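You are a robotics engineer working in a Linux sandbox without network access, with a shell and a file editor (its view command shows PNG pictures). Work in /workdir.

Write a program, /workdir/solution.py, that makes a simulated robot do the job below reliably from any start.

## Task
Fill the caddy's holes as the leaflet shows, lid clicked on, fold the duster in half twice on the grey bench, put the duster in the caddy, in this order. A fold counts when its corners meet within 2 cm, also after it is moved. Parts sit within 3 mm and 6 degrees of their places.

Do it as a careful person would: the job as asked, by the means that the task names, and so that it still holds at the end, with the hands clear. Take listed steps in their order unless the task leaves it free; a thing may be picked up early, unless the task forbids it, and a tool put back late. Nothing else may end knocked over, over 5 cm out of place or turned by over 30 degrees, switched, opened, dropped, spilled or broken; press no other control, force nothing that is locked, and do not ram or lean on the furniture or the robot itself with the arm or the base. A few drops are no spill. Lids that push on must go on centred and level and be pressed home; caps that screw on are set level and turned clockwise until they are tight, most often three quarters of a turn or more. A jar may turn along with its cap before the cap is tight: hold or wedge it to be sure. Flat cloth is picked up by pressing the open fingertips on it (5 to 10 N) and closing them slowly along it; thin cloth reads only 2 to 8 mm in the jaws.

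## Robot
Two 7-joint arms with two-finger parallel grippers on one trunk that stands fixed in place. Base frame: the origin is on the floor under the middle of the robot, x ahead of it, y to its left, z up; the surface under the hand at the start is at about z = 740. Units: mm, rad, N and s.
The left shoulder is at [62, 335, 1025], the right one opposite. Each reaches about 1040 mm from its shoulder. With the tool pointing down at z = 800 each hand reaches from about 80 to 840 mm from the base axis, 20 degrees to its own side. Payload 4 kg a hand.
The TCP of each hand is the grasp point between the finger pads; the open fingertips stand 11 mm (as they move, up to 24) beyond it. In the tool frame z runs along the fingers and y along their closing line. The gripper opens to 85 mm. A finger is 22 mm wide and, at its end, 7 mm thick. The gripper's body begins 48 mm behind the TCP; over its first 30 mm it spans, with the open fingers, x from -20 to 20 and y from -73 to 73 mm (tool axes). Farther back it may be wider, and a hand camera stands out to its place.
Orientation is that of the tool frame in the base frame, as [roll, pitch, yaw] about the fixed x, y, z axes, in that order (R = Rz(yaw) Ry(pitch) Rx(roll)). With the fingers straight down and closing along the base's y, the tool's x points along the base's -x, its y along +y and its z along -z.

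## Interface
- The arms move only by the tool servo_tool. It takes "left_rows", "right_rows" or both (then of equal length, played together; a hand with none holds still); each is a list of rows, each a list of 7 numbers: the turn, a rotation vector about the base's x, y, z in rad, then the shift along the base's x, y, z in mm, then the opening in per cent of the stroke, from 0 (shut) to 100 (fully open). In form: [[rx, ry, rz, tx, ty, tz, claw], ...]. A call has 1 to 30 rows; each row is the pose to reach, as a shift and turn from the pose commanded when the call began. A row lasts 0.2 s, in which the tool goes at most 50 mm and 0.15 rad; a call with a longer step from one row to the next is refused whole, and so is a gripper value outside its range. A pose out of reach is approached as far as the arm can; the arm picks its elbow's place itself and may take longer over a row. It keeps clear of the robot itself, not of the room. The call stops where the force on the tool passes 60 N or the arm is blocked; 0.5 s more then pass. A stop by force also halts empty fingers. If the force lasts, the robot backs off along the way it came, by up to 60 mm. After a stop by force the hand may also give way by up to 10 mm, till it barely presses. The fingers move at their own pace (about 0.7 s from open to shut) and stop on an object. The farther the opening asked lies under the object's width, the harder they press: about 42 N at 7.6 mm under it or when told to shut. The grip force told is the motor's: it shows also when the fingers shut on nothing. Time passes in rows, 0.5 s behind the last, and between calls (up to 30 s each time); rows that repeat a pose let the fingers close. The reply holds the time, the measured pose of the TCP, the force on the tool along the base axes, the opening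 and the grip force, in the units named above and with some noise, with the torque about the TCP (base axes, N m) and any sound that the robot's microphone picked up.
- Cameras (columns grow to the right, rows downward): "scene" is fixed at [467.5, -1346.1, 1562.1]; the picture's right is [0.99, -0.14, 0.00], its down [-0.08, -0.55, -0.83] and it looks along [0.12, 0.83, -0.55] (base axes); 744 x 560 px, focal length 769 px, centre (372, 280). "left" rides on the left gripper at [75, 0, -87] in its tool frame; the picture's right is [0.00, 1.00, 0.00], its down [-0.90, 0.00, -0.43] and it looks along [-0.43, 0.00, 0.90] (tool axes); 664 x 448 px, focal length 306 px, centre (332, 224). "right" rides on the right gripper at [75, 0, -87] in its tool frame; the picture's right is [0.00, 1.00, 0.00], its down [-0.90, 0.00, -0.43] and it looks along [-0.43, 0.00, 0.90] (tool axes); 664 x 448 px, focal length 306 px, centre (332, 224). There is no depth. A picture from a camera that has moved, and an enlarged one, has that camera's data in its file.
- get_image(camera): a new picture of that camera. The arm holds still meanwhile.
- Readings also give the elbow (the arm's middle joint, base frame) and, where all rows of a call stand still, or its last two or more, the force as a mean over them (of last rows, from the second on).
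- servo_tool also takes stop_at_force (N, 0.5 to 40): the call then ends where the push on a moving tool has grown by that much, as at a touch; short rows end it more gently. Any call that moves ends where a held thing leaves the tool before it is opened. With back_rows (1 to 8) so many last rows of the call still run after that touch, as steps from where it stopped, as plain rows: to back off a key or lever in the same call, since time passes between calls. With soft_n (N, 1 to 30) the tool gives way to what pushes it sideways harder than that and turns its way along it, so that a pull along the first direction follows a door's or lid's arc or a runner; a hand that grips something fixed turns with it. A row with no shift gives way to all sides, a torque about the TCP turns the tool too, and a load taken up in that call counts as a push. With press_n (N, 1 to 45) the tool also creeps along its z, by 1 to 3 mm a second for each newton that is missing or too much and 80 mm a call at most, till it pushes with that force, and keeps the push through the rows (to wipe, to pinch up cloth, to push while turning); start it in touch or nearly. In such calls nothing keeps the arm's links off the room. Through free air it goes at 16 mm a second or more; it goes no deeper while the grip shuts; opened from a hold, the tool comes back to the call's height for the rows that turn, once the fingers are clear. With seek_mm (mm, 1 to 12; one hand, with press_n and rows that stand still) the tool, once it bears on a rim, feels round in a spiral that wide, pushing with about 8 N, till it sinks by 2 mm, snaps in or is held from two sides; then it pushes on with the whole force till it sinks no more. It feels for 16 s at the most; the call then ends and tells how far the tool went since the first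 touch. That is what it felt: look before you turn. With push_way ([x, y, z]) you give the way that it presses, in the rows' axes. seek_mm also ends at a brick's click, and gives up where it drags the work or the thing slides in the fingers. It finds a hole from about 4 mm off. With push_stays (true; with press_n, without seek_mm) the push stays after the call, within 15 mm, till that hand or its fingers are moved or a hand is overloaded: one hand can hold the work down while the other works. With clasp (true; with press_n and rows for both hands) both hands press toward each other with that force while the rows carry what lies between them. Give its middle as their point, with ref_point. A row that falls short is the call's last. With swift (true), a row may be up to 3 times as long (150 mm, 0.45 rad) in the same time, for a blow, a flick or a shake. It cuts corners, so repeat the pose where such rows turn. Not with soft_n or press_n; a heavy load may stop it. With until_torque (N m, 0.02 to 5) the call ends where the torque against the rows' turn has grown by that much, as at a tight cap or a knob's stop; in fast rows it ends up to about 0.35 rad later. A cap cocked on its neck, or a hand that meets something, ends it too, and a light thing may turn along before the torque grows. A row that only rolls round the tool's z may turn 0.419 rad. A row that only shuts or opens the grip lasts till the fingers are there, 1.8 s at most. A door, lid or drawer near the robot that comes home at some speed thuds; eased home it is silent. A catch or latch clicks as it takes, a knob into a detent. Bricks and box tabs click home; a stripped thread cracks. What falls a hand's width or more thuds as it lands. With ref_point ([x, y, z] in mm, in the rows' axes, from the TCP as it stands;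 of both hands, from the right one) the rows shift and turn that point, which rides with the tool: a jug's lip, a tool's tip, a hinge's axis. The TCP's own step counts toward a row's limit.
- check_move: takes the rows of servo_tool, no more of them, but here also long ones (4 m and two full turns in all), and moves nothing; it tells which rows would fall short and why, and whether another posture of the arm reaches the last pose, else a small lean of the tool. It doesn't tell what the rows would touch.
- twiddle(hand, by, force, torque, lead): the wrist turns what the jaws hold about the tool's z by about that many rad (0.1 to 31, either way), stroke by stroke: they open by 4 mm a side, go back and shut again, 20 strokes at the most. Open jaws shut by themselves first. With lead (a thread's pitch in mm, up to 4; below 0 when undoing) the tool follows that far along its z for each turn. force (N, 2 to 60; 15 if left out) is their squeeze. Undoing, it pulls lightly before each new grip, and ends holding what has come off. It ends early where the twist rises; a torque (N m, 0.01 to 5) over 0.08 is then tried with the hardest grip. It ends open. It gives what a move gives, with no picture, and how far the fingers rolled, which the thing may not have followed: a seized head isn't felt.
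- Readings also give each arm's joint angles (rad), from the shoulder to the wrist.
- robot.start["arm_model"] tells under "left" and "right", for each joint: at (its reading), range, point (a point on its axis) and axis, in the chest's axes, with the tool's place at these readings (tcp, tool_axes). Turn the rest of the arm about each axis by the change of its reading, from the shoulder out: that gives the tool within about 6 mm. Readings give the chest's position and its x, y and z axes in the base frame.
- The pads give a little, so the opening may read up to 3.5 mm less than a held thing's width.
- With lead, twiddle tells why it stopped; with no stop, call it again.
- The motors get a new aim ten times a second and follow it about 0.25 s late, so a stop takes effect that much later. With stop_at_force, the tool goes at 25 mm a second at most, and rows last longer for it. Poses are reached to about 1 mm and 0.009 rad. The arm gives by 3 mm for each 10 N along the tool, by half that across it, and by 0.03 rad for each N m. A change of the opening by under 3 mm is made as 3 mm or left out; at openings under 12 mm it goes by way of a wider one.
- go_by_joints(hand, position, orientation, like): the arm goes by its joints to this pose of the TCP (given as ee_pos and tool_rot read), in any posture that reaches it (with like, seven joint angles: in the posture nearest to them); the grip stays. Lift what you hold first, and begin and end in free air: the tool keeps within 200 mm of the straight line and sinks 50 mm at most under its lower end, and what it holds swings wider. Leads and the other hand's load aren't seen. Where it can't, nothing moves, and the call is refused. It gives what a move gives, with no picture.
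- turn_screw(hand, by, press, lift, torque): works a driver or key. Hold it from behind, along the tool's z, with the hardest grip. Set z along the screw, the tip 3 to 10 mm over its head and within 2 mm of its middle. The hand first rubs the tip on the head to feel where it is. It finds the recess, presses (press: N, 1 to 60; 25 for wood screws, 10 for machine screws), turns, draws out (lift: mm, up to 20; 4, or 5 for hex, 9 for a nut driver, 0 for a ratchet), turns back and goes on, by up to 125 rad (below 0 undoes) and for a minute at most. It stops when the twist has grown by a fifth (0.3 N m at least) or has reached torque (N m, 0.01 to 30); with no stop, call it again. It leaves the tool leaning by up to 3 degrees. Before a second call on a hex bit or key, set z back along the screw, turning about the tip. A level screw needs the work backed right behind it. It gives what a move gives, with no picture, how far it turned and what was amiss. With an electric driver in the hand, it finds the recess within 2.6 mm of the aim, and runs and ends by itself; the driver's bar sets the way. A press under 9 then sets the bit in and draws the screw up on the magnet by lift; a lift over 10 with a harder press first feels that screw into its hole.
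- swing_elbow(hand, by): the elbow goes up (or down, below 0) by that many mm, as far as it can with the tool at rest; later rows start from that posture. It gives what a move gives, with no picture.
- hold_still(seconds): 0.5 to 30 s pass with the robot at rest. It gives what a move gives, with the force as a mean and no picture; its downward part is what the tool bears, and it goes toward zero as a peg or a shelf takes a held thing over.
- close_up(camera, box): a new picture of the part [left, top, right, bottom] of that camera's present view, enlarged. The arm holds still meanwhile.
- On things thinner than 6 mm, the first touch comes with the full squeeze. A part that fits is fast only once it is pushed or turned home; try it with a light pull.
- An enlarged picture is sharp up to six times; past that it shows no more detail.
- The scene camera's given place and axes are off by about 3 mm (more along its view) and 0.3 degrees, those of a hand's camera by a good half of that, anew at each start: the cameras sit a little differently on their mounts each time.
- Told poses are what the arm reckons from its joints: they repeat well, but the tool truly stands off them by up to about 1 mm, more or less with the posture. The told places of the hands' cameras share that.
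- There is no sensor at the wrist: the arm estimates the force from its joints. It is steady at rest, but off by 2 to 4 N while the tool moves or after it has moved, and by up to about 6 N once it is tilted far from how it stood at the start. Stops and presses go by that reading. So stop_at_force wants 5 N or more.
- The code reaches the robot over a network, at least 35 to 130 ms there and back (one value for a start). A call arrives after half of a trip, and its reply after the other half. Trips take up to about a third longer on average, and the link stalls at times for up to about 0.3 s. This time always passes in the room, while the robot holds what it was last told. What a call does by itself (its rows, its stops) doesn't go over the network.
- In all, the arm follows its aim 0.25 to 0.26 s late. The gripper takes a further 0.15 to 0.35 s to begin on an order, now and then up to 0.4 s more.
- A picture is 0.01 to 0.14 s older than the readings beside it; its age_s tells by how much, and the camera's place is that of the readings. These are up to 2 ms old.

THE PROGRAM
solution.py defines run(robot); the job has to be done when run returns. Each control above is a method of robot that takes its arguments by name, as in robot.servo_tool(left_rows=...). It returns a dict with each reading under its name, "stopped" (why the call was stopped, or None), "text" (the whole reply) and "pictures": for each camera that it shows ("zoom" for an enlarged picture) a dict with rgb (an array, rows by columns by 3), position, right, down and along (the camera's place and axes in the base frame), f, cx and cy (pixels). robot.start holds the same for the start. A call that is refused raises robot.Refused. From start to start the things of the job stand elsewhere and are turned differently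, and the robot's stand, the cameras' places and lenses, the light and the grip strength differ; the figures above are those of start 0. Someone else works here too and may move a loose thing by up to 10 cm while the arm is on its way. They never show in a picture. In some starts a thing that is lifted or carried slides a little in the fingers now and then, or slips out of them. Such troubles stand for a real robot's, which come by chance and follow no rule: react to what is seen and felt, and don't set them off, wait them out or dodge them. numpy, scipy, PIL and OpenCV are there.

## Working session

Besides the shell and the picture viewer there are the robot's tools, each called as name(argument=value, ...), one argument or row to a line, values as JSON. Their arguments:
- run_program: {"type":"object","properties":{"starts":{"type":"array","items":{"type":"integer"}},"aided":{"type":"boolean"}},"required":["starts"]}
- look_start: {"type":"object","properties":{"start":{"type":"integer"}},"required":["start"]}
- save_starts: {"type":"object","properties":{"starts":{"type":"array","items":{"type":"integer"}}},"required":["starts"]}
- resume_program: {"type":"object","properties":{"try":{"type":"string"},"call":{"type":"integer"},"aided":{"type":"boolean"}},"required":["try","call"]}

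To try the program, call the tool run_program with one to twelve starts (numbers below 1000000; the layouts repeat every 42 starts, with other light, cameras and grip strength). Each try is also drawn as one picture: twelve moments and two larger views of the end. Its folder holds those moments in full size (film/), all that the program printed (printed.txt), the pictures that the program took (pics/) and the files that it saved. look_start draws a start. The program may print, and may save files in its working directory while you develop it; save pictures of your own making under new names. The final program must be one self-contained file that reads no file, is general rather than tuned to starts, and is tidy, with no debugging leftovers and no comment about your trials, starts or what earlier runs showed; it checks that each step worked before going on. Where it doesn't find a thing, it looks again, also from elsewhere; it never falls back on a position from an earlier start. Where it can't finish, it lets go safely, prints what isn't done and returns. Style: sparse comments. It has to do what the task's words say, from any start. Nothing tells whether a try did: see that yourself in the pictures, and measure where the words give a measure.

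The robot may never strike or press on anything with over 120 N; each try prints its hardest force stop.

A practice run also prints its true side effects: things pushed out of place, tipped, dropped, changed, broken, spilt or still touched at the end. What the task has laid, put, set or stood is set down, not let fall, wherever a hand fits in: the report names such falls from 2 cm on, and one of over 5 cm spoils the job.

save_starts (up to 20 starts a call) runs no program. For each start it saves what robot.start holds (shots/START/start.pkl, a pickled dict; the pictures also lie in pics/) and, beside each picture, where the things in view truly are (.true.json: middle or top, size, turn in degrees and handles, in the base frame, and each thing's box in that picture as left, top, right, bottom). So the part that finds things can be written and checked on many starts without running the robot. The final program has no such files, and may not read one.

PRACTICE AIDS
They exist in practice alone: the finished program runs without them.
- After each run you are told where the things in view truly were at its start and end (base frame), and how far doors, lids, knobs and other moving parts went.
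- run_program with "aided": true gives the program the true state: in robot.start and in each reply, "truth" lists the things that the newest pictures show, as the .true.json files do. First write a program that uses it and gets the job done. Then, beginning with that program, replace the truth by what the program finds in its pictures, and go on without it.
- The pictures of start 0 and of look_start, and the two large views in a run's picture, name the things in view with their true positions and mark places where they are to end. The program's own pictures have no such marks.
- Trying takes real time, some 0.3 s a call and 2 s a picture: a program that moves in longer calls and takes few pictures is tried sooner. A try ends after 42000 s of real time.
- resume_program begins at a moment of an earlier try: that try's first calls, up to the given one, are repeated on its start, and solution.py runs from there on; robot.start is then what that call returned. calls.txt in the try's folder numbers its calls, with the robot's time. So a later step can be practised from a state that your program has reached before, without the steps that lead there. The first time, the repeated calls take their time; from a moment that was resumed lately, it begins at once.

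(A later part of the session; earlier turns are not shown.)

```bash
cd /workdir && cat src/g_brink.py src/i_run.py; cat tmp/e3.py | head -80
```

```text
PLATE_EDGE = 160.0
INSET = 14.0
OVERHANG = 16.0
DEPTH = 16.0
CORNER_OVERHANG = 26.0
CORNER_DEPTH = 26.0
QUARTER = np.array([0, 0, math.pi / 2])
FORWARD = np.array([1.0, 0.0])
Lane = collections.namedtuple("Lane", "cost y width tilt upright")


def rolled(axes, angle):
    """A tool orientation with its fingertips swung away from the robot."""
    return turn([0, -angle, 0]) @ axes


class Brink:
    """Work at the bench's front edge, where a finger gets under all layers of the cloth that stands out over it.

    A step is the forward shift and the height of the nearer fingertip from a hand's point, and the hand's tilt.
    """

    def __init__(self, hands):
        self.hands, self.place, self.rig = hands, hands.place, hands.rig
        bench = self.place.bench
        self.x = bench[0] - BENCH_HALF[0] + bench[1] * bench[2]
        self.upright, self.points, self.insets, self.misses = {}, {}, {}, 0
        self.wide, self.narrow = (cheapest(self.lanes(width)) for width in (CLOTH, HALF))
        self.lane = self.narrow

    def sight_rim(self, views):
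        """Takes the edge's exact place from the light rim along it."""
        xs, found = self.place.bench[0] - BENCH_HALF[0] + np.arange(-14, 20, 0.25), []
        for view in views:
            pixels = view.project(lattice(xs, np.arange(-200, 260, 10), [BENCH_Z]).reshape(len(xs), -1, 3))
            tones = sample(view.tones, pixels)[:, (sample(view.open, pixels) > 0.9).all(0)]
            if tones.shape[1] > 15:
                light = np.median(tones[..., 0] + tones[..., 2], 1)
                ridge = light[12:-12] - np.maximum(light[:-24], light[24:])
                found += [xs[12 + ridge.argmax()] - 3.5] * bool(ridge.max() > 0.08)
        if len(found) == len(views):
            self.x = np.mean(found)

    def pose(self, hand, step, width=2.0):
        forward, height, tilt = step
        if self.x < PLATE_EDGE + 85:  # the knuckle has to stay above the robot's plate
            floor = 35 * self.upright[hand][1, 2] ** 2 - 43.5
            tilt = min(tilt, max(0.4, (height - floor) / 50)) if width == STROKE else tilt
            height = max(height, floor + 50 * tilt)
        axes = rolled(self.upright[hand], tilt)
        tip = at(self.points[hand] + forward * FORWARD, BENCH_Z + height)
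        return tip + width / 2 * rolled(np.eye(3), tilt)[:, 0] - fingertip(width) * axes[:, 2], axes

    def effort(self, hand, point, upright, step):
        """The cost of a step for a hand that stands so at this point, and the balls that it fills."""
        self.points, self.upright = {hand: np.array(point)}, {hand: upright}
        pose = self.pose(hand, step)
        worst, balls = strain(hand, *pose), placed(hand_balls(70), *pose)
        return 50 * worst if worst > 1.1 else worst ** 4 + max(0, 15 - self.place.clearance(balls)) / 4, balls

    def lanes(self, width):
        """The places along the edge where both hands can take cloth of this width; cameras face inward where they fit."""
        for y, tilt in itertools.product(np.arange(-160, 241, 20), (0.5, 0.45, 0.4, 0.35)):
            room = self.place.room_on_bench(lattice(np.linspace(40, CLOTH - 10, 7), np.linspace(-width, width, 5) / 2) + [self.x, y]).min()
            cost = 12 * (0.5 - tilt) + abs(y) / 300 + (max(0, (35 if width == HALF else 15) - room) / 18) ** 2
            options = {hand: [] for hand in HANDS}
            for hand, wrist in itertools.product(HANDS, np.arange(-176, 600, 12)) if cost < 6 else ():
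                tip = y + (width / 2 - INSET) * SIDE[hand]
                if abs(tip - wrist * SIDE[hand]) < 200:
                    slant = math.asin((tip - wrist * SIDE[hand]) / (WRIST_TO_TCP + fingertip(2)))
                    upright = leaning(SIDE[hand] * math.copysign(math.pi / 2, 200 - width), (0, slant))
                    effort, balls = self.effort(hand, (self.x, tip), upright, (-7, 5, tilt))
                    options[hand] += [(effort + abs(slant) + 5 * slant ** 2, upright, balls)] * bool(effort < 4)
            for left, right in sorted(itertools.product(*options.values()), key=lambda pair: pair[0][0] + pair[1][0]):
                if gap(left[2], right[2]) > (14 if width == CLOTH else -5):
                    yield Lane(cost + left[0] + right[0], y, width, tilt, {"left": left[1], "right": right[1]})
                    break

    def splayed(self, span):
        """The upright stances in which the hands keep off each other with their fingertips so far apart."""
        return {hand: turn([-SIDE[hand] * max(0, 126 - span) / 500, 0, 0]) @ axes for hand, axes in self.lane.upright.items()}

    def pair_up(self, span=None):
        span = span or self.lane.width - 2 * INSET
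        self.upright = self.splayed(span)
        self.points = {hand: np.array([self.x, self.lane.y + span / 2 * SIDE[hand]]) for hand in HANDS}

    def go(self, *steps, width=0.0, speed=70):
        routes = {hand: [self.pose(hand, step, max(width, 2)) for step in steps] for hand in self.points}
        self.rig.reach(routes, dict.fromkeys(routes, width), speed)

    def easy(self, forward, height, tilt):
        """The step with the tilt nearest to this one that the arms reach with ease."""
        def cost(step):
            return abs(step[2] - tilt) + 2 * max(strain(hand, *self.pose(hand, step)) for hand in self.points) ** 6
        return min(((forward, height, other) for other in np.arange(-0.6, 0.61, 0.05)), key=cost)

    def face_to_face(self):
        """Brings the hands over the wide lane with their elbows out."""
        self.lane = self.wide
        self.pair_up()
        step = self.easy(40, 110, 0.2)
        self.hands.go({hand: (self.pose(hand, step)[0], tool_axes(-SIDE[hand])) for hand in HANDS}, 4)
        self.go(step, width=4, speed=185)
        for hand in HANDS:
            self.rig.unwind(hand, *self.pose(hand, step), plain_posture(hand, *self.pose(hand, step), 0.45))

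    @contextlib.contextmanager
    def side_by_side(self):
        """Has the hands over the narrow lane with their wrists bent backward, which lets them tilt both ways there."""
        rig, self.lane = self.rig, self.narrow
        apart = {hand: (at((430, 230 * SIDE[hand]), 960), leaning(SIDE[hand] * math.pi / 2, 0.15 * FORWARD)) for hand in HANDS}
        self.hands.go({hand: (pos, tool_axes(0.0)) for hand, (pos, _) in apart.items()}, 4)
        try:
            for hand, pose in apart.items():
                rig.unwind(hand, *pose, backhand_posture(hand, *pose, np.interp(self.x, (265, 365), (0.8, 0.55))))
            self.pair_up()
            self.go(self.easy(40, 110, 0.2), width=4, speed=185)
            yield
        finally:
            if rig.claw["left"] == 0:
                with contextlib.suppress(Failed):
                    self.pair_up()
                    self.go(self.easy(60, 120, 0.2), self.easy(200, 30, 0))
                rig.jaws(dict.fromkeys(HANDS, 40), 3)
            rig.follow({hand: [(at(rig.pos(hand), max(rig.pos(hand)[2], 860)), None), pose] for hand, pose in apart.items()})
            for (hand, (pos, _)), more in itertools.product(apart.items(), (0, 60, 120)):
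                if rig.joints(hand)[5] < 0:
                    with contextlib.suppress(Failed):
                        rig.unwind(hand, pos + [more, more * SIDE[hand], more], tool_axes(0.0))

    def draw(self, corners, inset, overhang, stretch=0.0):
        """Slides the cloth with the shut fingertips until these corners of it stand out over the edge."""
        rig, line = self.rig, corners["left"] - corners["right"]
        start = np.array([*np.mean(list(corners.values()), 0), wrap(bearing(line) - math.pi / 2), norm(line)])
        goal = np.array([self.x - overhang, self.lane.y, 0, np.clip(self.lane.width - 4, norm(line), norm(line) + stretch)])

        def poses(frame, height):
            spin, reach = turn(frame[2] * UP), frame[3] / 2 - 16
            return {hand: tip_pose(at(out_of(frame, (inset, reach * SIDE[hand])), BENCH_Z + height), spin @ rolled(axes, 0.15))
                    for hand, axes in self.splayed(2 * reach).items()}
        rig.reach({hand: [(at(rig.pos(hand), max(rig.pos(hand)[2], pos[2])), None), (pos, axes)]
                   for hand, (pos, axes) in poses(start, 45).items()}, dict.fromkeys(HANDS, 4))
        for height, speed in ((12, 80), (4, 14)):
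            rig.follow({hand: [pose] for hand, pose in poses(start, height).items()}, speed=speed)
        rig.jaws(dict.fromkeys(HANDS, 4), **PRESS)
        sunk = {hand: rig.pos(hand)[2] - pos[2] for hand, (pos, _) in poses(start, 4).items()}
        rows = [poses(start + t * (goal - start), 4) for t in [*eased(3 + int(norm((goal - start) * [1, 1, 250, 1]) / 9)), 1]]
        rig.play({hand: [(row[hand][0] + sunk[hand] * UP, row[hand][1], 4) for row in rows] for hand in HANDS}, **PRESS)
        self.hands.lift(HANDS, 40)

    def sight(self, hand, point, z, radius=70):
        return Outline([self.rig.peer(hand, at(point, z), radius)], point[:2], z, 300)

    def scoop(self, depth, path, tilt):
        """Raises the overhanging edge at the hands' points with the nearer fingers and shuts the others on it.

        The path gives the heights and the forward shifts of the place on the pads, so deep in the jaws, that meets the edge.
        """
        droop, rise = -path[0][0], path[0][-1]
        width = min(STROKE, (depth + droop + 4) / math.sin(tilt))
        forward, low = depth * math.sin(tilt), -depth * math.cos(tilt)
        self.go((forward - 22, 25, tilt), (forward - 14, low - droop / 2, tilt), (forward - 2, low - droop, tilt), width=width)
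        rows = [((forward + np.interp(h, *path), low + h, tilt), width, width) for h in np.linspace(-droop, rise, 12)]
        (forward, height, _), count = rows[-1][0], int(width / 3.3)
        for row in range(count + 3):
            asked, now = np.interp((row + 1, row - 0.5), (0, count), (width, 0))
            rows.append(((forward + max(0, 5 - now / 2), height + max(0, 3 - now / 4), tilt), max(now, 2), asked))
        for some in (rows[:12], rows[12:]):
            self.rig.play({hand: [(*self.pose(hand, step, now), asked) for step, now, asked in some] for hand in self.points})
        if max(map(self.rig.width, self.points)) > 8:
            self.rig.jaws(dict.fromkeys(self.points, 0), 4)
        note("scooped", list(map(self.rig.width, self.points)))
        if not all(0.5 < self.rig.width(hand) < 8 for hand in self.points):
            self.misses += 1
            self.go((forward + 6, height, tilt), width=30)
            self.go((-14, height - 10, tilt), (-20, height + 30, tilt), width=width)
            raise Failed("the duster's edge did not come into the jaws")
        self.misses = 0

    def overhang(self, outline, y):
        """The outermost point of the cloth in the way of a finger at y."""
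        return np.array([outline.points[np.abs(outline.points[:, 1] - y) < 9, 0].min(initial=self.x + 30), y])

    def end_corners(self, x):
        return dict(zip(HANDS, corners_of(np.array([x, self.lane.y, math.pi]), self.lane.width - 4)))

    def draw_back(self, inset, overhang=OVERHANG):
        """Slides overhanging cloth back onto the bench, pressing so far in from its edge."""
        self.draw({hand: corner[:2] for hand, corner in self.end_corners(self.x - overhang).items()}, inset, -35)

    def take_edge(self, corners, length, fold_side=None):
        """Draws two corners of the cloth out over the edge and takes them by their faces, keeping off the bulge of a fold."""
        self.insets = {hand: (40.0 if hand == fold_side else INSET + 2) + 5 * (self.misses % 3) for hand in HANDS}
        overhang = OVERHANG + (0, 5, 2)[self.misses % 3]
        try:
            for _ in range(2):
                self.draw(corners, 50 if fold_side else 36, overhang, 35)
                cnote(self, "drawn")
                self.pair_up()
                self.go((-35, 25, self.lane.tilt), width=70, speed=120)
                for hand, corner in self.end_corners(self.x - overhang).items():
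                    outline = self.sight(hand, corner, CLOTH_Z)
                    corners[hand] = outline.corner(corner, 40)
                    self.points[hand] = self.overhang(outline, corners[hand][1] - self.insets[hand] * SIDE[hand])
                note("near", self.x, *self.points.values())
                lack = self.lane.width - norm(corners["left"] - corners["right"])
                if all(x < self.x - 9 for x, _ in self.points.values()) and lack < (16 if fold_side else 10):
                    break
            else:
                raise Failed("the duster does not stand out flat over the edge")
            self.points = {hand: np.array([min(x, self.x - 11), y]) for hand, (x, y) in self.points.items()}
            span = self.points["left"][1] - self.points["right"][1]
            self.upright = self.splayed(span)
            self.scoop(DEPTH, ((-14, 0, 14, 18), (-2, 0, 1, 4)), self.lane.tilt)
        except Failed:
            self.draw_back(length - 60)
            raise
        self.pair_up(span)
        self.go((-5, 80, 0.3), (-20, 180, 0.05), (30, 155, 0), speed=90)
        self.hands.check_hold(HANDS)
        cnote(self, "high")

    def lay_on(self, length, leader):
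        """Lays the held end of a strip on its other end, the leading hand's corner most exactly."""
        span, far = self.points["left"][1] - self.points["right"][1], np.array([self.x + length - 140, self.lane.y, 0])
        corners = {hand: self.sight(hand, corner, CLOTH_Z, 90).corner(corner, 55) for hand, corner in zip(HANDS[::-1], corners_of(far, HALF))}
        note("far", *corners.values())
        side = corners[leader][1] - self.insets[leader] * SIDE[leader]
        self.points = {hand: np.array([corners[hand][0] - DEPTH - 11, side + (hand != leader) * span * SIDE[hand]]) for hand in HANDS}
        tilt = self.easy(25, 40, -0.6)[2]
        self.go(self.easy(-65, 110, -0.3), (-20, 55, tilt), (0, 20, tilt))
        dev_held(self.hands)
        self.hands.release(HANDS, FORWARD, DEPTH)

    def corner_stands(self, hand):
        """Where along the edge and how slanted a hand can take the corner of a packet, as (cost, hand, y, slant)."""
        for y, slant in lattice(self.narrow.y + np.arange(-160, 161, 20), np.arange(-4, 5) / 10):
            room = self.place.room_on_bench(lattice(self.x + np.array([135, 180]), [y])).min()
            effort = self.effort(hand, (self.x, y), leaning(-SIDE[hand] * math.pi / 2, (0, slant)), (10, 32, 0.5))[0]
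            yield 2 * effort + 8 * abs(slant) + abs(y - self.narrow.y) / 200 + max(0, 130 - room) / 8, hand, y, slant

    def present(self, corner, y):
        """Turns the packet under the open fingertips until this corner of it stands out over the edge."""
        rig, hands = self.rig, self.hands
        start = ahead(corner, -92)
        goal = np.array([self.x - CORNER_OVERHANG + 92, y, start[2] + wrap(math.pi - start[2])])
        (hand, (_, axes)), = hands.alight(start + QUARTER, goal + QUARTER, STROKE, 4).items()
        offset, turned = rig.pos(hand) - at(start, 0), goal + [45, 0, 0]
        rows = [start + t * (turned - start) for t in eased(30)] + [turned + t * (goal - turned) for t in [*eased(8), 1]]
        spins = [turn((row[2] - start[2]) * UP) for row in rows]
        rig.play({hand: [(at(row, 0) + spin @ offset, spin @ axes, STROKE) for row, spin in zip(rows, spins)]}, **PRESS)
        hands.lift([hand], 120)

    def take_corner(self, hand, y, slant):
        """Takes the overhanging corner of the packet, all layers of it, and lifts it until the packet hangs."""
        self.upright = {hand: leaning(-SIDE[hand] * math.pi / 2, (0, slant))}
        self.points = {hand: np.array([self.x - CORNER_OVERHANG, y])}
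        high = self.pose(hand, (30, 150, 0.5), STROKE)
        self.place.park(OTHER[hand])
        self.rig.unwind(hand, *high, plain_posture(hand, *high, 0.3))
        self.go((-15, 35, 0.5), width=STROKE, speed=120)
        outline = self.sight(hand, self.points[hand] + 20 * FORWARD, CLOTH_Z + 1, 90)
        near = outline.points[np.linalg.norm(outline.points - self.points[hand], axis=1) < 60]
        if abs(near[:, 0].min(initial=self.x) - self.x + CORNER_OVERHANG) > 12:
            raise Failed("the duster does not stand out over the edge")
        self.points[hand] = np.array([near[:, 0].min(), ((near @ [-1, 1]).max() - (near @ [-1, -1]).max()) / 2])
        note("corner", self.x, self.points[hand])
        self.scoop(CORNER_DEPTH, ((-16, 0, 20, 36), (-2, 0, 2, 9)), 0.5)
        dev_held(self.hands)
        self.points[hand][0] = self.x
        self.go((15, 80, 0.3), self.easy(70, 170, 0.1), self.easy(110, 270, 0), speed=90)
        self.hands.check_hold([hand])
def stand_clear(place):
    """Sets down what the hands still hold and parks them."""
    rig = place.rig
    for hand in HANDS:
        with contextlib.suppress(Failed):
            if rig.width(hand) > rig.claw[hand] + 4:
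                rig.move(hand, at(rig.pos(hand), BENCH_Z + 20), speed=25, stop_at_force=8)
                rig.jaws({hand: min(rig.width(hand) + 12, STROKE)}, 3)
                rig.shift(hand, 90 * UP)
            place.park(hand)


def run(robot):
    place = Workplace(Rig(robot))
    filler, duster_is_away = Filler(place), False
    try:
        place.find_parts(place.survey())
        filler.fill()
        stand_clear(place)
        dev_filled(place)
        Duster(place).put_away()
        duster_is_away = True
        filler.fill()
    except Failed as trouble:
        print(f"Stopping: {trouble}.")
    finally:
        stand_clear(place)
    for name in PARTS:
        if name not in filler.fitted:
            print(f"Not done: the {name} is not in its place.")
    if not duster_is_away:
        print("Not done: the duster does not lie folded twice in the caddy.")
import sys; sys.path.insert(0,'/workdir/dev')
from ed import *
sub('f','''def carrying(''','''def diagonal_spot(tip):
    """Where to pinch a corner so that neither of its edges is folded over."""
    return at(tip.point - 50 * way(tip.outward), tip.outward + math.pi / 2)


def carrying(''')
between('h','    def take(self, chosen, slack)','    def stops','''    def take(self, chosen):
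        """Pinches the duster up; two hands draw together a little as they do."""
        hands, plan = self.hands, chosen.spots
        if plan is None:
            raise Failed("no hand gets at the duster")
        note("PASS", "".join(h[0] for h in plan), chosen.cost, 0, [tipinfo(self.rig, s[0]) for s in plan.values()], "|", chosen.start, chosen.goal)
        self.tried = self.tried[-4:] + [spot[:2] for spot, _ in plan.values()]
        self.balked += [(hand, spot) for hand, (spot, _) in plan.items()]
        hands.go(hands.over(plan, 70), hands.opening)
        middle = np.mean([spot[:2] for spot, _ in plan.values()], 0)
        hands.pinch(plan, {hand: 6 * unit(middle - spot[:2]) for hand, (spot, _) in plan.items()})
        cnote(self, "lifted")
        self.balked, self.hold = [], {}
        for hand in hands.shut():
            roll = self.rig.roll(hand) + chosen.goal[2] - chosen.start[2]
            self.hold[hand] = moved(hands.spot(hand), chosen.start, np.zeros(3)) - (roll - np.clip(roll, -2.4, 2.4)) * UP

''')
between('h','    def set_down(self, direction','    def near_corners','''    def diagonal(self, hand):
        return ahead(at(self.square, SIDE[hand] * math.pi / 4), 200)

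    def trail_alone(self, hand):
        """Hangs the duster from one hand and trails it along a diagonal of its place."""
        spot, goal = self.hands.spot(hand), self.diagonal(hand)
        self.hold = {hand: (spot[2] - goal[2]) * UP}
        self.place.park(OTHER[hand])
        self.hoist(at((spot[:2] + self.middle) / 2, goal[2]), ahead(goal, -370), 415)
        self.hands.sweep([self.stops(goal, (-370, 395), (-22 - back, 45), (-back, 32)) for back in (0, 40, 80)], 110)
        self.middle, self.tried, self.released = self.square[:2], [], []

    def set_down(self, hands):
        ends = [self.hands.tip(hand)[:2] for hand in hands] + list(self.released[:1])
        self.released = np.linspace(ends[0], ends[-1], 11)
        self.hands.release(hands, FORWARD, 10)

    def regrips(self, outline, hand):
        """Passes in which a hand takes a corner that has trailed freely, while the other hand keeps its hold."""
        kept = self.hands.spot(OTHER[hand])
        for tip in outline.tips():
            line, spot = tip.point - kept[:2], diagonal_spot(tip)
            start = at((spot + kept) / 2, wrap(bearing(SIDE[hand] * (spot - kept)) - math.pi / 2))
            if norm(line) > 170 and line[0] < -90 and abs(start[2]) < 1.9:
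                cost = tip.doubt + max(250 - norm(line), norm(line) - 295, 0) / 50 + max(0, abs(wrap(tip.outward - math.pi)) - 0.9)
                yield Pass(cost, {hand: spot}, start, self.far_edge)

    def hand_over_hand(self, chosen, keeper):
        """Makes a pass, and more of them with one hand keeping its hold, until the duster's near edge lies straight."""
        self.take(chosen)
        for passes_left in range(6, -1, -1):
            free, alone = OTHER[keeper], len(self.hands.shut()) == 1
            if alone:
                dev_say("L")
                self.trail_alone(keeper)
            else:
                self.spread(at((chosen.start[:2] + self.middle) / 2, chosen.start[2]), chosen.goal)
                keeper, free = (keeper, free) if self.rig.width(keeper) > 0.5 else (free, keeper)
                self.set_down([free])
            self.hands.check_hold([keeper])
            self.hands.go({free: self.lookout(free, self.middle)}, STROKE)
            outline = Outline([self.place.picture(free)], self.middle)
            dev_glance(self, outline, free)
            chosen, self.middle = self.choose(self.regrips(outline, free)), outline.middle
            if not passes_left or self.near_corners(outline) or alone and chosen.spots is None:
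                break
            if alone or chosen.cost < 4:
                self.take(chosen)
                keeper = free
        self.set_down([keeper])

    def lay_out(self, outline, known=()):
        """Takes the duster up with both hands where that promises most, and spreads it."""
        tips, chosen = outline.tips(), self.choose(self.corner_pairs(outline, known))
```

```bash
cd /workdir && cat src/c_world.py
```

```text
SIZES = {"can": (26.0, 42.0), "lid": (27.0, 11.0), "stick": (13.0, 56.0), "bar": (16.0, 62.0), "brush": (12.0, 83.0)}
# For each part: its width in the jaws, the height on it that is gripped, and how far the fingertips pass that.
GRIPS = {"can": (52.0, 30.0, 8.5), "lid": (53.5, 6.5, 4.2), "stick": (26.0, 40.0, 14.0),
         "bar": (24.0, 43.0, 15.0), "brush": (20.0, 39.0, 14.0)}
PARK = {hand: (np.array([385.0, 510.0 * SIDE[hand], 950.0]), tool_axes(0.0)) for hand in HANDS}


def nearer_hand(point):
    return "left" if point[1] > 0 else "right"


def hand_balls(width):
    """Balls (x, y, z, radius) that fill a hand, in its tool frame; the first sixteen are the pads."""
    half, tip = width / 2, fingertip(width)
    finger = [(x, half + 3, tip - z, 5) for x in (-6, 6) for z in (5, 14, 23, 32)]
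    links = [(0, half + 7, tip - 26, 9), (0, 46, -78, 21), (0, 15, -68, 20), (55, 28, -148, 24)]
    links += [ball for x in (-6, 6) for ball in ((x, half + 18, tip - 50, 14), (x, half / 2 + 36, -56, 15))]
    body = [(80, 0, -97, 23), (-42, 0, -95, 24), (0, 0, -310, 56)] + [(0, 0, -z, 43) for z in range(118, 300, 32)]
    mirrored = [[(x, y * side, z, r) for x, y, z, r in balls for side in (1, -1)] for balls in (finger, links)]
    return np.array(mirrored[0] + mirrored[1] + body, float)


def placed(balls, pos, axes):
    return np.c_[pos + balls[:, :3] @ axes.T, balls[:, 3]]


def forearm_balls(hand, joints):
    points = chain(hand, joints)[0]
    return np.c_[np.linspace(points[5], points[3], 6), np.linspace(55, 70, 6)]


def box_distance(*overhangs):
    overhangs = np.stack(np.broadcast_arrays(*overhangs))
    return np.linalg.norm(np.maximum(overhangs, 0), axis=0) + np.minimum(overhangs.max(0), 0)


def into(frame, points):
    """The two level coordinates of points in a frame given as x, y and yaw."""
    off = np.asarray(points)[..., :2] - frame[:2]
    return off @ way(frame[2]), off @ across(way(frame[2]))


def out_of(frame, points):
    points = np.array(points, float)
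    points[..., :2] = frame[:2] + points[..., :2] @ np.array([way(frame[2]), across(way(frame[2]))])
    return points


def part_hull(name, origin, axes, margin=2.0):
    radius, height = SIZES[name]
    return origin + np.array([at((radius + margin) * way(a), z) for a in np.arange(0, 6.28, 0.4)
                              for z in (-margin, height + margin)]) @ axes.T


def part_balls(name, origin, axes):
    radius, height = SIZES[name]
    if name in ("can", "lid"):
        balls = [(*(radius - 5) * way(a), z, 5) for a in np.arange(0, 6.28, 0.785) for z in (5, height - 5)]
    else:
        balls = [(0, 0, z, radius) for z in np.linspace(radius, height - radius, 4)]
    return placed(np.array(balls, float), origin, axes)


def is_lying(axes):
    return abs(axes[2, 2]) < 0.5


def resting(name, ground, lying):
    """Makes rows of x, y and yaw into poses of a part that stands, or lies with its top towards yaw."""
    width, height, _ = GRIPS[name]
    if lying:
        return standing(lambda rows: ground(rows) + width / 2, turn([0, math.pi / 2, 0]), height * UP)
    return standing(ground)


def pose_of(poses, row):
    origins, axes = poses(np.array([row], float))
    return origins[0], axes[0]


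def row_of(name, origin, axes):
    return at(origin + GRIPS[name][1] * axes[:, 2], bearing(axes[:, 2 if is_lying(axes) else 0]))


class Workplace:
    """What stands where, and how the hands get about among it."""

    def __init__(self, rig):
        self.rig = rig
        self.bench = self.caddy = self.leaflet = None
        self.parts = {}
        self.heap = np.zeros((0, 2))

    def bench_margin(self, points):
        u, v = into(self.bench, points)
        return np.minimum(BENCH_HALF[0] - np.abs(u), BENCH_HALF[1] - np.abs(v))

    def ground(self, points):
        """The height that a thing at these places rests on."""
        u, v = into(self.caddy, points)
        return np.where((np.abs(u) < 113) & (np.abs(v) < 155), np.where(v < -71, BLOCK_TOP, CADDY_FLOOR), BENCH_Z)

    def caddy_distance(self, points):
        u, v = into(self.caddy, points)
        tray = np.maximum(np.abs(u), np.abs(v - TRAY_MIDDLE[1]))
        return np.minimum(box_distance(np.abs(u) - 113, np.abs(v + 113) - 42, points[..., 2] - BLOCK_TOP),
                          box_distance(np.abs(tray - 109) - 4, points[..., 2] - TRAY_TOP))

    def leaflet_distance(self, points):
        u, v = into(self.leaflet, points)
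        height = points[..., 2] - BENCH_Z
        return box_distance(np.abs(u) - 214, np.max([0.5 * height - 0.866 * (v + 104), height - 270, v - 100], 0))

    def room_on_bench(self, points):
        """How far these places on the bench are from its edges, the caddy and the leaflet."""
        u, v = into(self.caddy, points)
        p, q = into(self.leaflet, points)
        return np.min([self.bench_margin(points), box_distance(np.abs(u) - 113, np.abs(v) - 155),
                       box_distance(np.abs(p) - 214, np.maximum(-104 - q, q - 400))], 0)

    def arm_balls(self, hand):
        rig = self.rig
        return np.r_[placed(hand_balls(rig.width(hand)), rig.pos(hand), rig.axes(hand)), forearm_balls(hand, rig.joints(hand))]

    def clearance(self, balls, skip=(), others=None):
        """The least distance from these balls to anything but the bench, the duster and the skipped things."""
        points, radii = balls[:, :3], balls[:, 3]
        u, v = into(self.bench, points)
        distances = [self.leaflet_distance(points), BENCH_HALF[0] + 50 - u, BENCH_HALF[1] + 180 - v]
        if "caddy" not in skip and self.caddy is not None:
            distances.append(self.caddy_distance(points))
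        for name, (origin, axes) in self.parts.items():
            if name not in skip:
                radius, height = SIZES[name]
                x, y, z = ((points - origin) @ axes).T
                distances.append(box_distance(np.hypot(x, y) - radius, np.abs(z - height / 2) - height / 2))
        if others is not None:
            distances.append((np.linalg.norm(points[:, None] - others[:, :3], axis=2) - others[:, 3]).min(1) - 25)
        return float((np.min(distances, 0) - radii).min())

    def heap_distance(self, balls):
        if not len(self.heap):
            return 999.0
        level = np.linalg.norm(balls[:, None, :2] - self.heap, axis=2).min(1)
        return float((box_distance(level - 4, balls[:, 2] - BENCH_Z - 60) - balls[:, 3]).min())

    def route(self, hand, pos, axes, balls, loaded):
        """The fault and the waypoints of the best way to a pose; a load stays low, over the bench and beside the duster."""
        rig = self.rig
        start, others = rig.pos(hand), self.arm_balls(OTHER[hand])

        def room(pose):
            now = placed(balls, *pose)
            return min(self.clearance(now, others=others), self.heap_distance(now) + 10)

        def ease(joints):
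            return min(self.clearance(forearm_balls(hand, joints), others=others) - 10, 60 * (1.25 - joint_strain(joints)))

        def footing(pose):
            below = at(pose[0] + 20 * pose[1][:, 2], BENCH_Z)
            return min(self.bench_margin(below), self.heap_distance(np.array([[*below, 0]])))

        ends = (start, rig.axes(hand)), (pos, axes)
        wanted = min(12.0 if loaded else 18.0, min(map(room, ends)) - 1)
        sure, easy = min(40.0, min(map(footing, ends)) - 1), min(0.0, ease(rig.joints(hand)) - 3)
        halfway, half_turned = next(rig.legs(hand, [(pos, axes)]))[0](0.5)
        outward = unit((halfway - SHOULDER[hand])[:2])
        upright = tool_axes(split_axes(half_turned)[0])
        best = math.inf, None
        for height, (radius, turned) in itertools.product(
                (0, 860, 915, 970, 1050), ((0, None), (520, half_turned), (400, half_turned), (630, half_turned), (520, upright))):
            goals = [(at(start, height), None)] * bool(height > start[2] + 5)
            if radius:
                goals.append((at(SHOULDER[hand][:2] + radius * outward, max(height, halfway[2])), turned))
            goals += [(at(pos, height), axes)] * bool(height > pos[2] + 5) + [(pos, axes)]
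            poses = rig.poses_along(hand, goals)
            fault = max(0, wanted - min(map(room, poses)))
            if loaded:
                fault += max(0, sure - min(map(footing, poses))) / 20
            if fault < best[0] - 0.1:
                fault += max(0, easy - min(map(ease, rehearse(hand, rig.joints(hand), poses))))
            if fault < best[0] - 0.1:
                best = fault, goals
            if fault < 0.1:
                break
        return best

    def travel(self, hand, pos, axes, claw=None, load=None):
        """Brings a hand through free air to a pose; load is balls in its tool frame."""
        rig = self.rig
        loaded = load is not None
        balls = np.concatenate([hand_balls(max(rig.width(hand), claw or 0))] + [load] * loaded)
        if rig.is_at(hand, pos, axes, 1.0) and claw in (None, rig.claw[hand]):
            return
        for attempt in range(3):
            if attempt == 2 and not loaded:
                self.unwind(hand)
            self.straighten(hand, 40 if attempt == 0 else 2)
            fault, goals = self.route(hand, pos, axes, balls, loaded)
            fault > 4 and note("ROUTE fault", hand, attempt, float(fault), pos, rig.joints(hand))
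            if fault > (4, 8, 16)[attempt]:
                continue
            held = rig.width(hand)
            rig.follow({hand: goals}, {hand: claw}, 140 if loaded else 185)
            if loaded and rig.width(hand) < (held - 2.5 if held > 10 else 0.5):
                raise Failed("the load left the fingers")
            if rig.is_at(hand, pos, axes):
                return
        raise Failed(f"the {hand} hand did not reach its place")

    def straighten(self, hand, sag):
        """Brings an arm's elbow back up if it has sunk by more than sag."""
        rig = self.rig
        top = chain(hand, plain_posture(hand, rig.pos(hand), rig.axes(hand)))[0][3, 2]
        sunk = top - chain(hand, rig.joints(hand))[0][3, 2]
        if sunk > sag:
            with contextlib.suppress(Failed):
                rig.call("swing_elbow", hand=hand, by=float(sunk))

    def unwind(self, hand):
        """Lifts an empty hand well clear and brings its arm back into the plain posture."""
        rig, pos, home = self.rig, self.rig.pos(hand), np.array([460.0, 310.0 * SIDE[hand], 1060.0])
        rig.follow({hand: [(at(pos, max(pos[2], 890)), None), (at((2 * pos + home) / 3, 1020), None)]})
        with contextlib.suppress(Failed):
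            rig.unwind(hand, home, tool_axes(0.0))

    def park(self, hand):
        if norm(self.rig.pos(hand) - PARK[hand][0]) > 10:
            self.travel(hand, *PARK[hand], claw=STROKE)

    def viewpoint(self, hand, point, height, unlike, slant):
        """A pose from which a hand's camera looks down on a point at a slant, away from the given camera places."""
        outward = bearing(point - SHOULDER[hand])
        now = split_axes(self.rig.axes(hand))[0]
        others, balls = self.arm_balls(OTHER[hand]), hand_balls(STROKE)
        best = None
        for swing, pitch, scale in itertools.product(np.arange(-2.4, 2.5, 0.4), (-0.25, 0, 0.2, 0.45, 0.7), (1, 0.75)):
            axes = tool_axes(outward + swing, pitch)
            sight = axes @ CAMERA_AXES @ [0, -0.27, 1]
            camera = point + sight * scale * height / sight[2]
            pos = camera - axes @ CAMERA_AT
            effort = strain(hand, pos, axes)
            cost = effort + 20 * max(effort - 0.9, 0) + (4 + 20 * norm(slant)) * norm(sight[:2] - slant) ** 2 + 3 * (1 - scale)
            cost += 0.2 * abs(wrap(outward + swing - now)) + sum(max(0, 3 - norm(camera - u) / 50) for u in unlike)
            if best is None or cost < best[0]:
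                cost += max(0, 25 - self.clearance(placed(balls, pos, axes), others=others))
            if best is None or cost < best[0]:
                best = cost, pos, axes
        return best[1:]

    def overlook(self, point, height=420.0, unlike=(), slant=(0, 0)):
        point = at(point, BENCH_Z)
        hand = nearer_hand(point)
        if abs(self.rig.pos(OTHER[hand])[1] - point[1]) < 330:
            self.park(OTHER[hand])
        self.travel(hand, *self.viewpoint(hand, point, height, unlike, slant), claw=STROKE)
        return self.picture(hand)

    def picture(self, camera):
        view = self.rig.look(camera)
        view.balance(self.rig.cast.get(camera), self.bench_box())
        corners = lattice(*[(-0.9, 0.9)] * 3)
        balls = np.concatenate([self.arm_balls(hand) for hand in HANDS if hand != camera])
        return view.without([ball[:3] + ball[3] * corners for ball in balls])

    def bench_box(self):
        return self.bench[:2] - BENCH_HALF, self.bench[:2] + [60, BENCH_HALF[1]]

    def survey(self):
        """Finds the bench, the leaflet and the caddy, and returns views of the bench."""
        rig = self.rig
        first = [rig.view_of(camera, rig.robot.start["pictures"][camera]) for camera in HANDS]
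        views = []
        for x, y in ((530, 330), (560, 170), (500, 450)):
            rig.follow({hand: [(at((x, y * SIDE[hand]), 1075), tool_axes(0.0, 0.15))] for hand in HANDS})
            views += [rig.look(hand) for hand in HANDS]
            wide = first + views + [rig.look("scene")]
            if self.find_furniture(wide[:-1], wide[-1]):
                break
        else:
            raise Failed("the bench and the leaflet were not found")
        for view in wide:
            view.balance(None, self.bench_box())
        for hand, view in zip(HANDS, views[-2:]):
            rig.cast[hand] = view.cast
            rig.mount[hand] = mount_offset([view, rig.peer(hand, rig.pos(hand), 45)], rig.width(hand))
        rig.cast["scene"] = wide[-1].cast
        views += [self.overlook(self.bench[:2] + [-170, y]) for y in (380, -40)]
        if not self.find_caddy(wide + views[-2:]):
            self.seek_caddy()
        self.find_heap(views)
        return views

    def find_furniture(self, hand_views, scene_view):
        views = hand_views + [scene_view]
        rows = lattice(np.arange(450, 1000, 7), np.arange(-550, 550, 7), [0])
        x = search(bench_shape(), views, standing(), rows, (1, 1, 0), 5, 2)[0][0]
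        rows = lattice([x], np.arange(-550, 550, 1.5), [0])
        ends = np.prod([bench_end_shape(side).score(hand_views, *standing()(rows), 2.5) for side in (1, -1)], 0) ** 0.5
        self.bench, bench_score = refine(bench_shape(), views, standing(), rows[ends.argmax()], (1, 1, 0.001), 3, 2)
        rows = lattice(np.arange(0, 320, 20), np.arange(-440, 440, 20), np.arange(-2.17, -0.9, 0.12)) + self.bench
        self.leaflet, leaflet_score = search(leaflet_shape(), views, standing(), rows, (1, 1, 0.005), 10, 2)
        note("furniture", self.bench, bench_score, ends.max(), self.leaflet, leaflet_score)
        return min(bench_score, ends.max()) > 0.25 and leaflet_score > 0.28

    def find_caddy(self, views):
        rows = lattice(np.arange(-270, 220, 16), np.arange(-540, 540, 16), np.arange(0, 6.28, 0.175)) + self.bench
        found, score = search(caddy_shape(), views, standing(), rows, (1, 1, 0.008), 8, 1.5)
        note("caddy", found, score)
        if score > 0.35:
            self.set_caddy(found)
        return score > 0.35

    def seek_caddy(self):
        places = [self.bench[:2] + [-120, y] for y in (-330, -100, 150, 400)]
        for place in places if self.caddy is None else [self.caddy[:2]] + places:
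            if self.find_caddy([self.overlook(place)]):
                return
        raise Failed("the caddy was not found")

    def set_caddy(self, frame):
        """Takes the caddy's new place, with the parts that are in it."""
        for name, (origin, axes) in self.parts.items():
            u, v = into(self.caddy, origin)
            if abs(u) < 113 and abs(v) < 155:
                self.parts[name] = out_of(frame, [u, v, origin[2]]), turn((frame[2] - self.caddy[2]) * UP) @ axes
        self.caddy = np.array(frame[:3])

    def find_heap(self, views):
        places = out_of(self.bench, lattice(np.arange(-380, 300, 6), np.arange(-640, 640, 6), [BENCH_Z + 14]))
        seen = sum(view.shows(places).astype(int) for view in views)
        yellow = sum(sample(view.yellow() * view.open, view.project(places)) for view in views)
        self.heap = places[(yellow > 0.6 * seen) & (seen > 0), :2]

    def hulls(self, but=()):
        """Points round the leaflet and round each known part."""
        board = [leaflet_point(x, rise) for x in (-218, 218) for rise in (-0.03, 1.02)] + [(218, 104, 0), (-218, 104, 0)]
        parts = [part_hull(name, *pose) for name, pose in self.parts.items() if name not in but]
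        return [out_of(self.leaflet, np.add(board, BENCH_Z * UP))] + parts

    def spot_part(self, name, views, places, doubted, lying=False):
        """The score and the pose of the best match of a part round these places, where no part but a doubted one is."""
        yaws = np.arange(0, 6.28, 0.314) if lying else (0, 0.52, 1.05) if name == "bar" else (0,)
        rows = np.concatenate([np.c_[places[:, :2], np.full(len(places), yaw)] for yaw in yaws])
        poses, spin = resting(name, self.ground, lying), 0.04 if lying else 0.07 * (name == "bar")
        row, score = search(SHAPES[name], [view.without(self.hulls(doubted), self.heap) for view in views], poses, rows, (1, 1, spin), 3, 1.2)
        note("spot", name, lying, row, score)
        return score, pose_of(poses, row)

    def find_parts(self, views):
        places = out_of(self.bench, lattice(np.arange(-345, 260, 4), np.arange(-605, 605, 4)))
        places = places[self.room_on_bench(places) > 5]
        views = [view.without([out_of(self.caddy, lattice((-115, 115), (-157, 157), (BENCH_Z, TRAY_TOP)))]) for view in views]
        readings = []
        for tins in itertools.permutations(("can", "lid")):
            self.parts, total = {}, 0.0
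            for name in ("bar", *tins, "stick", "brush"):
                score, pose = self.spot_part(name, views, places, [name])
                if score > 0.33:
                    self.parts[name], total = pose, total + score
            readings.append((total, self.parts))
        self.parts = max(readings, key=lambda reading: reading[0])[1]

    def seek_part(self, name, near, empty):
        """Looks for a part, standing or lying, first near a place and then all over, but not at the empty spots."""
        middles = [self.bench[:2] + [x, y] for x in (-200, 20) for y in (0, 380, -380)]
        middles = middles if near is None else [near[:2]] + middles
        for doubted, middle in itertools.product(([name], PARTS[PARTS.index(name):]), middles):
            with contextlib.suppress(Failed):
                views = [self.overlook(middle, 360)]
                views.append(self.overlook(middle, 360, [views[0].origin]))
                places = at(middle, BENCH_Z + 15) + lattice(np.arange(-220, 221, 4), np.arange(-240, 241, 4), [0])
                pixels = np.array([view.project(places) for view in views])
                inside = np.all((pixels > 35) & (pixels < views[0].size - 35), 2).any(0) & (self.bench_margin(places) > 8)
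                for spot in empty:
                    inside &= np.linalg.norm(places[:, :2] - spot, axis=1) > 14
                rests = (False,) if name == "lid" else (False, True)
                matches = [self.spot_part(name, views, places[inside], doubted, lying) for lying in rests]
                score, pose = max(matches, key=lambda match: match[0])
                if score > 0.33 and all(norm(row_of(name, *pose)[:2] - spot) > 8 for spot in empty):
                    for other in doubted:
                        if other in self.parts and norm(self.parts[other][0] - pose[0]) < 22:
                            del self.parts[other]
                    self.parts[name] = pose
                    return
        raise Failed(f"the {name} was not found")
```

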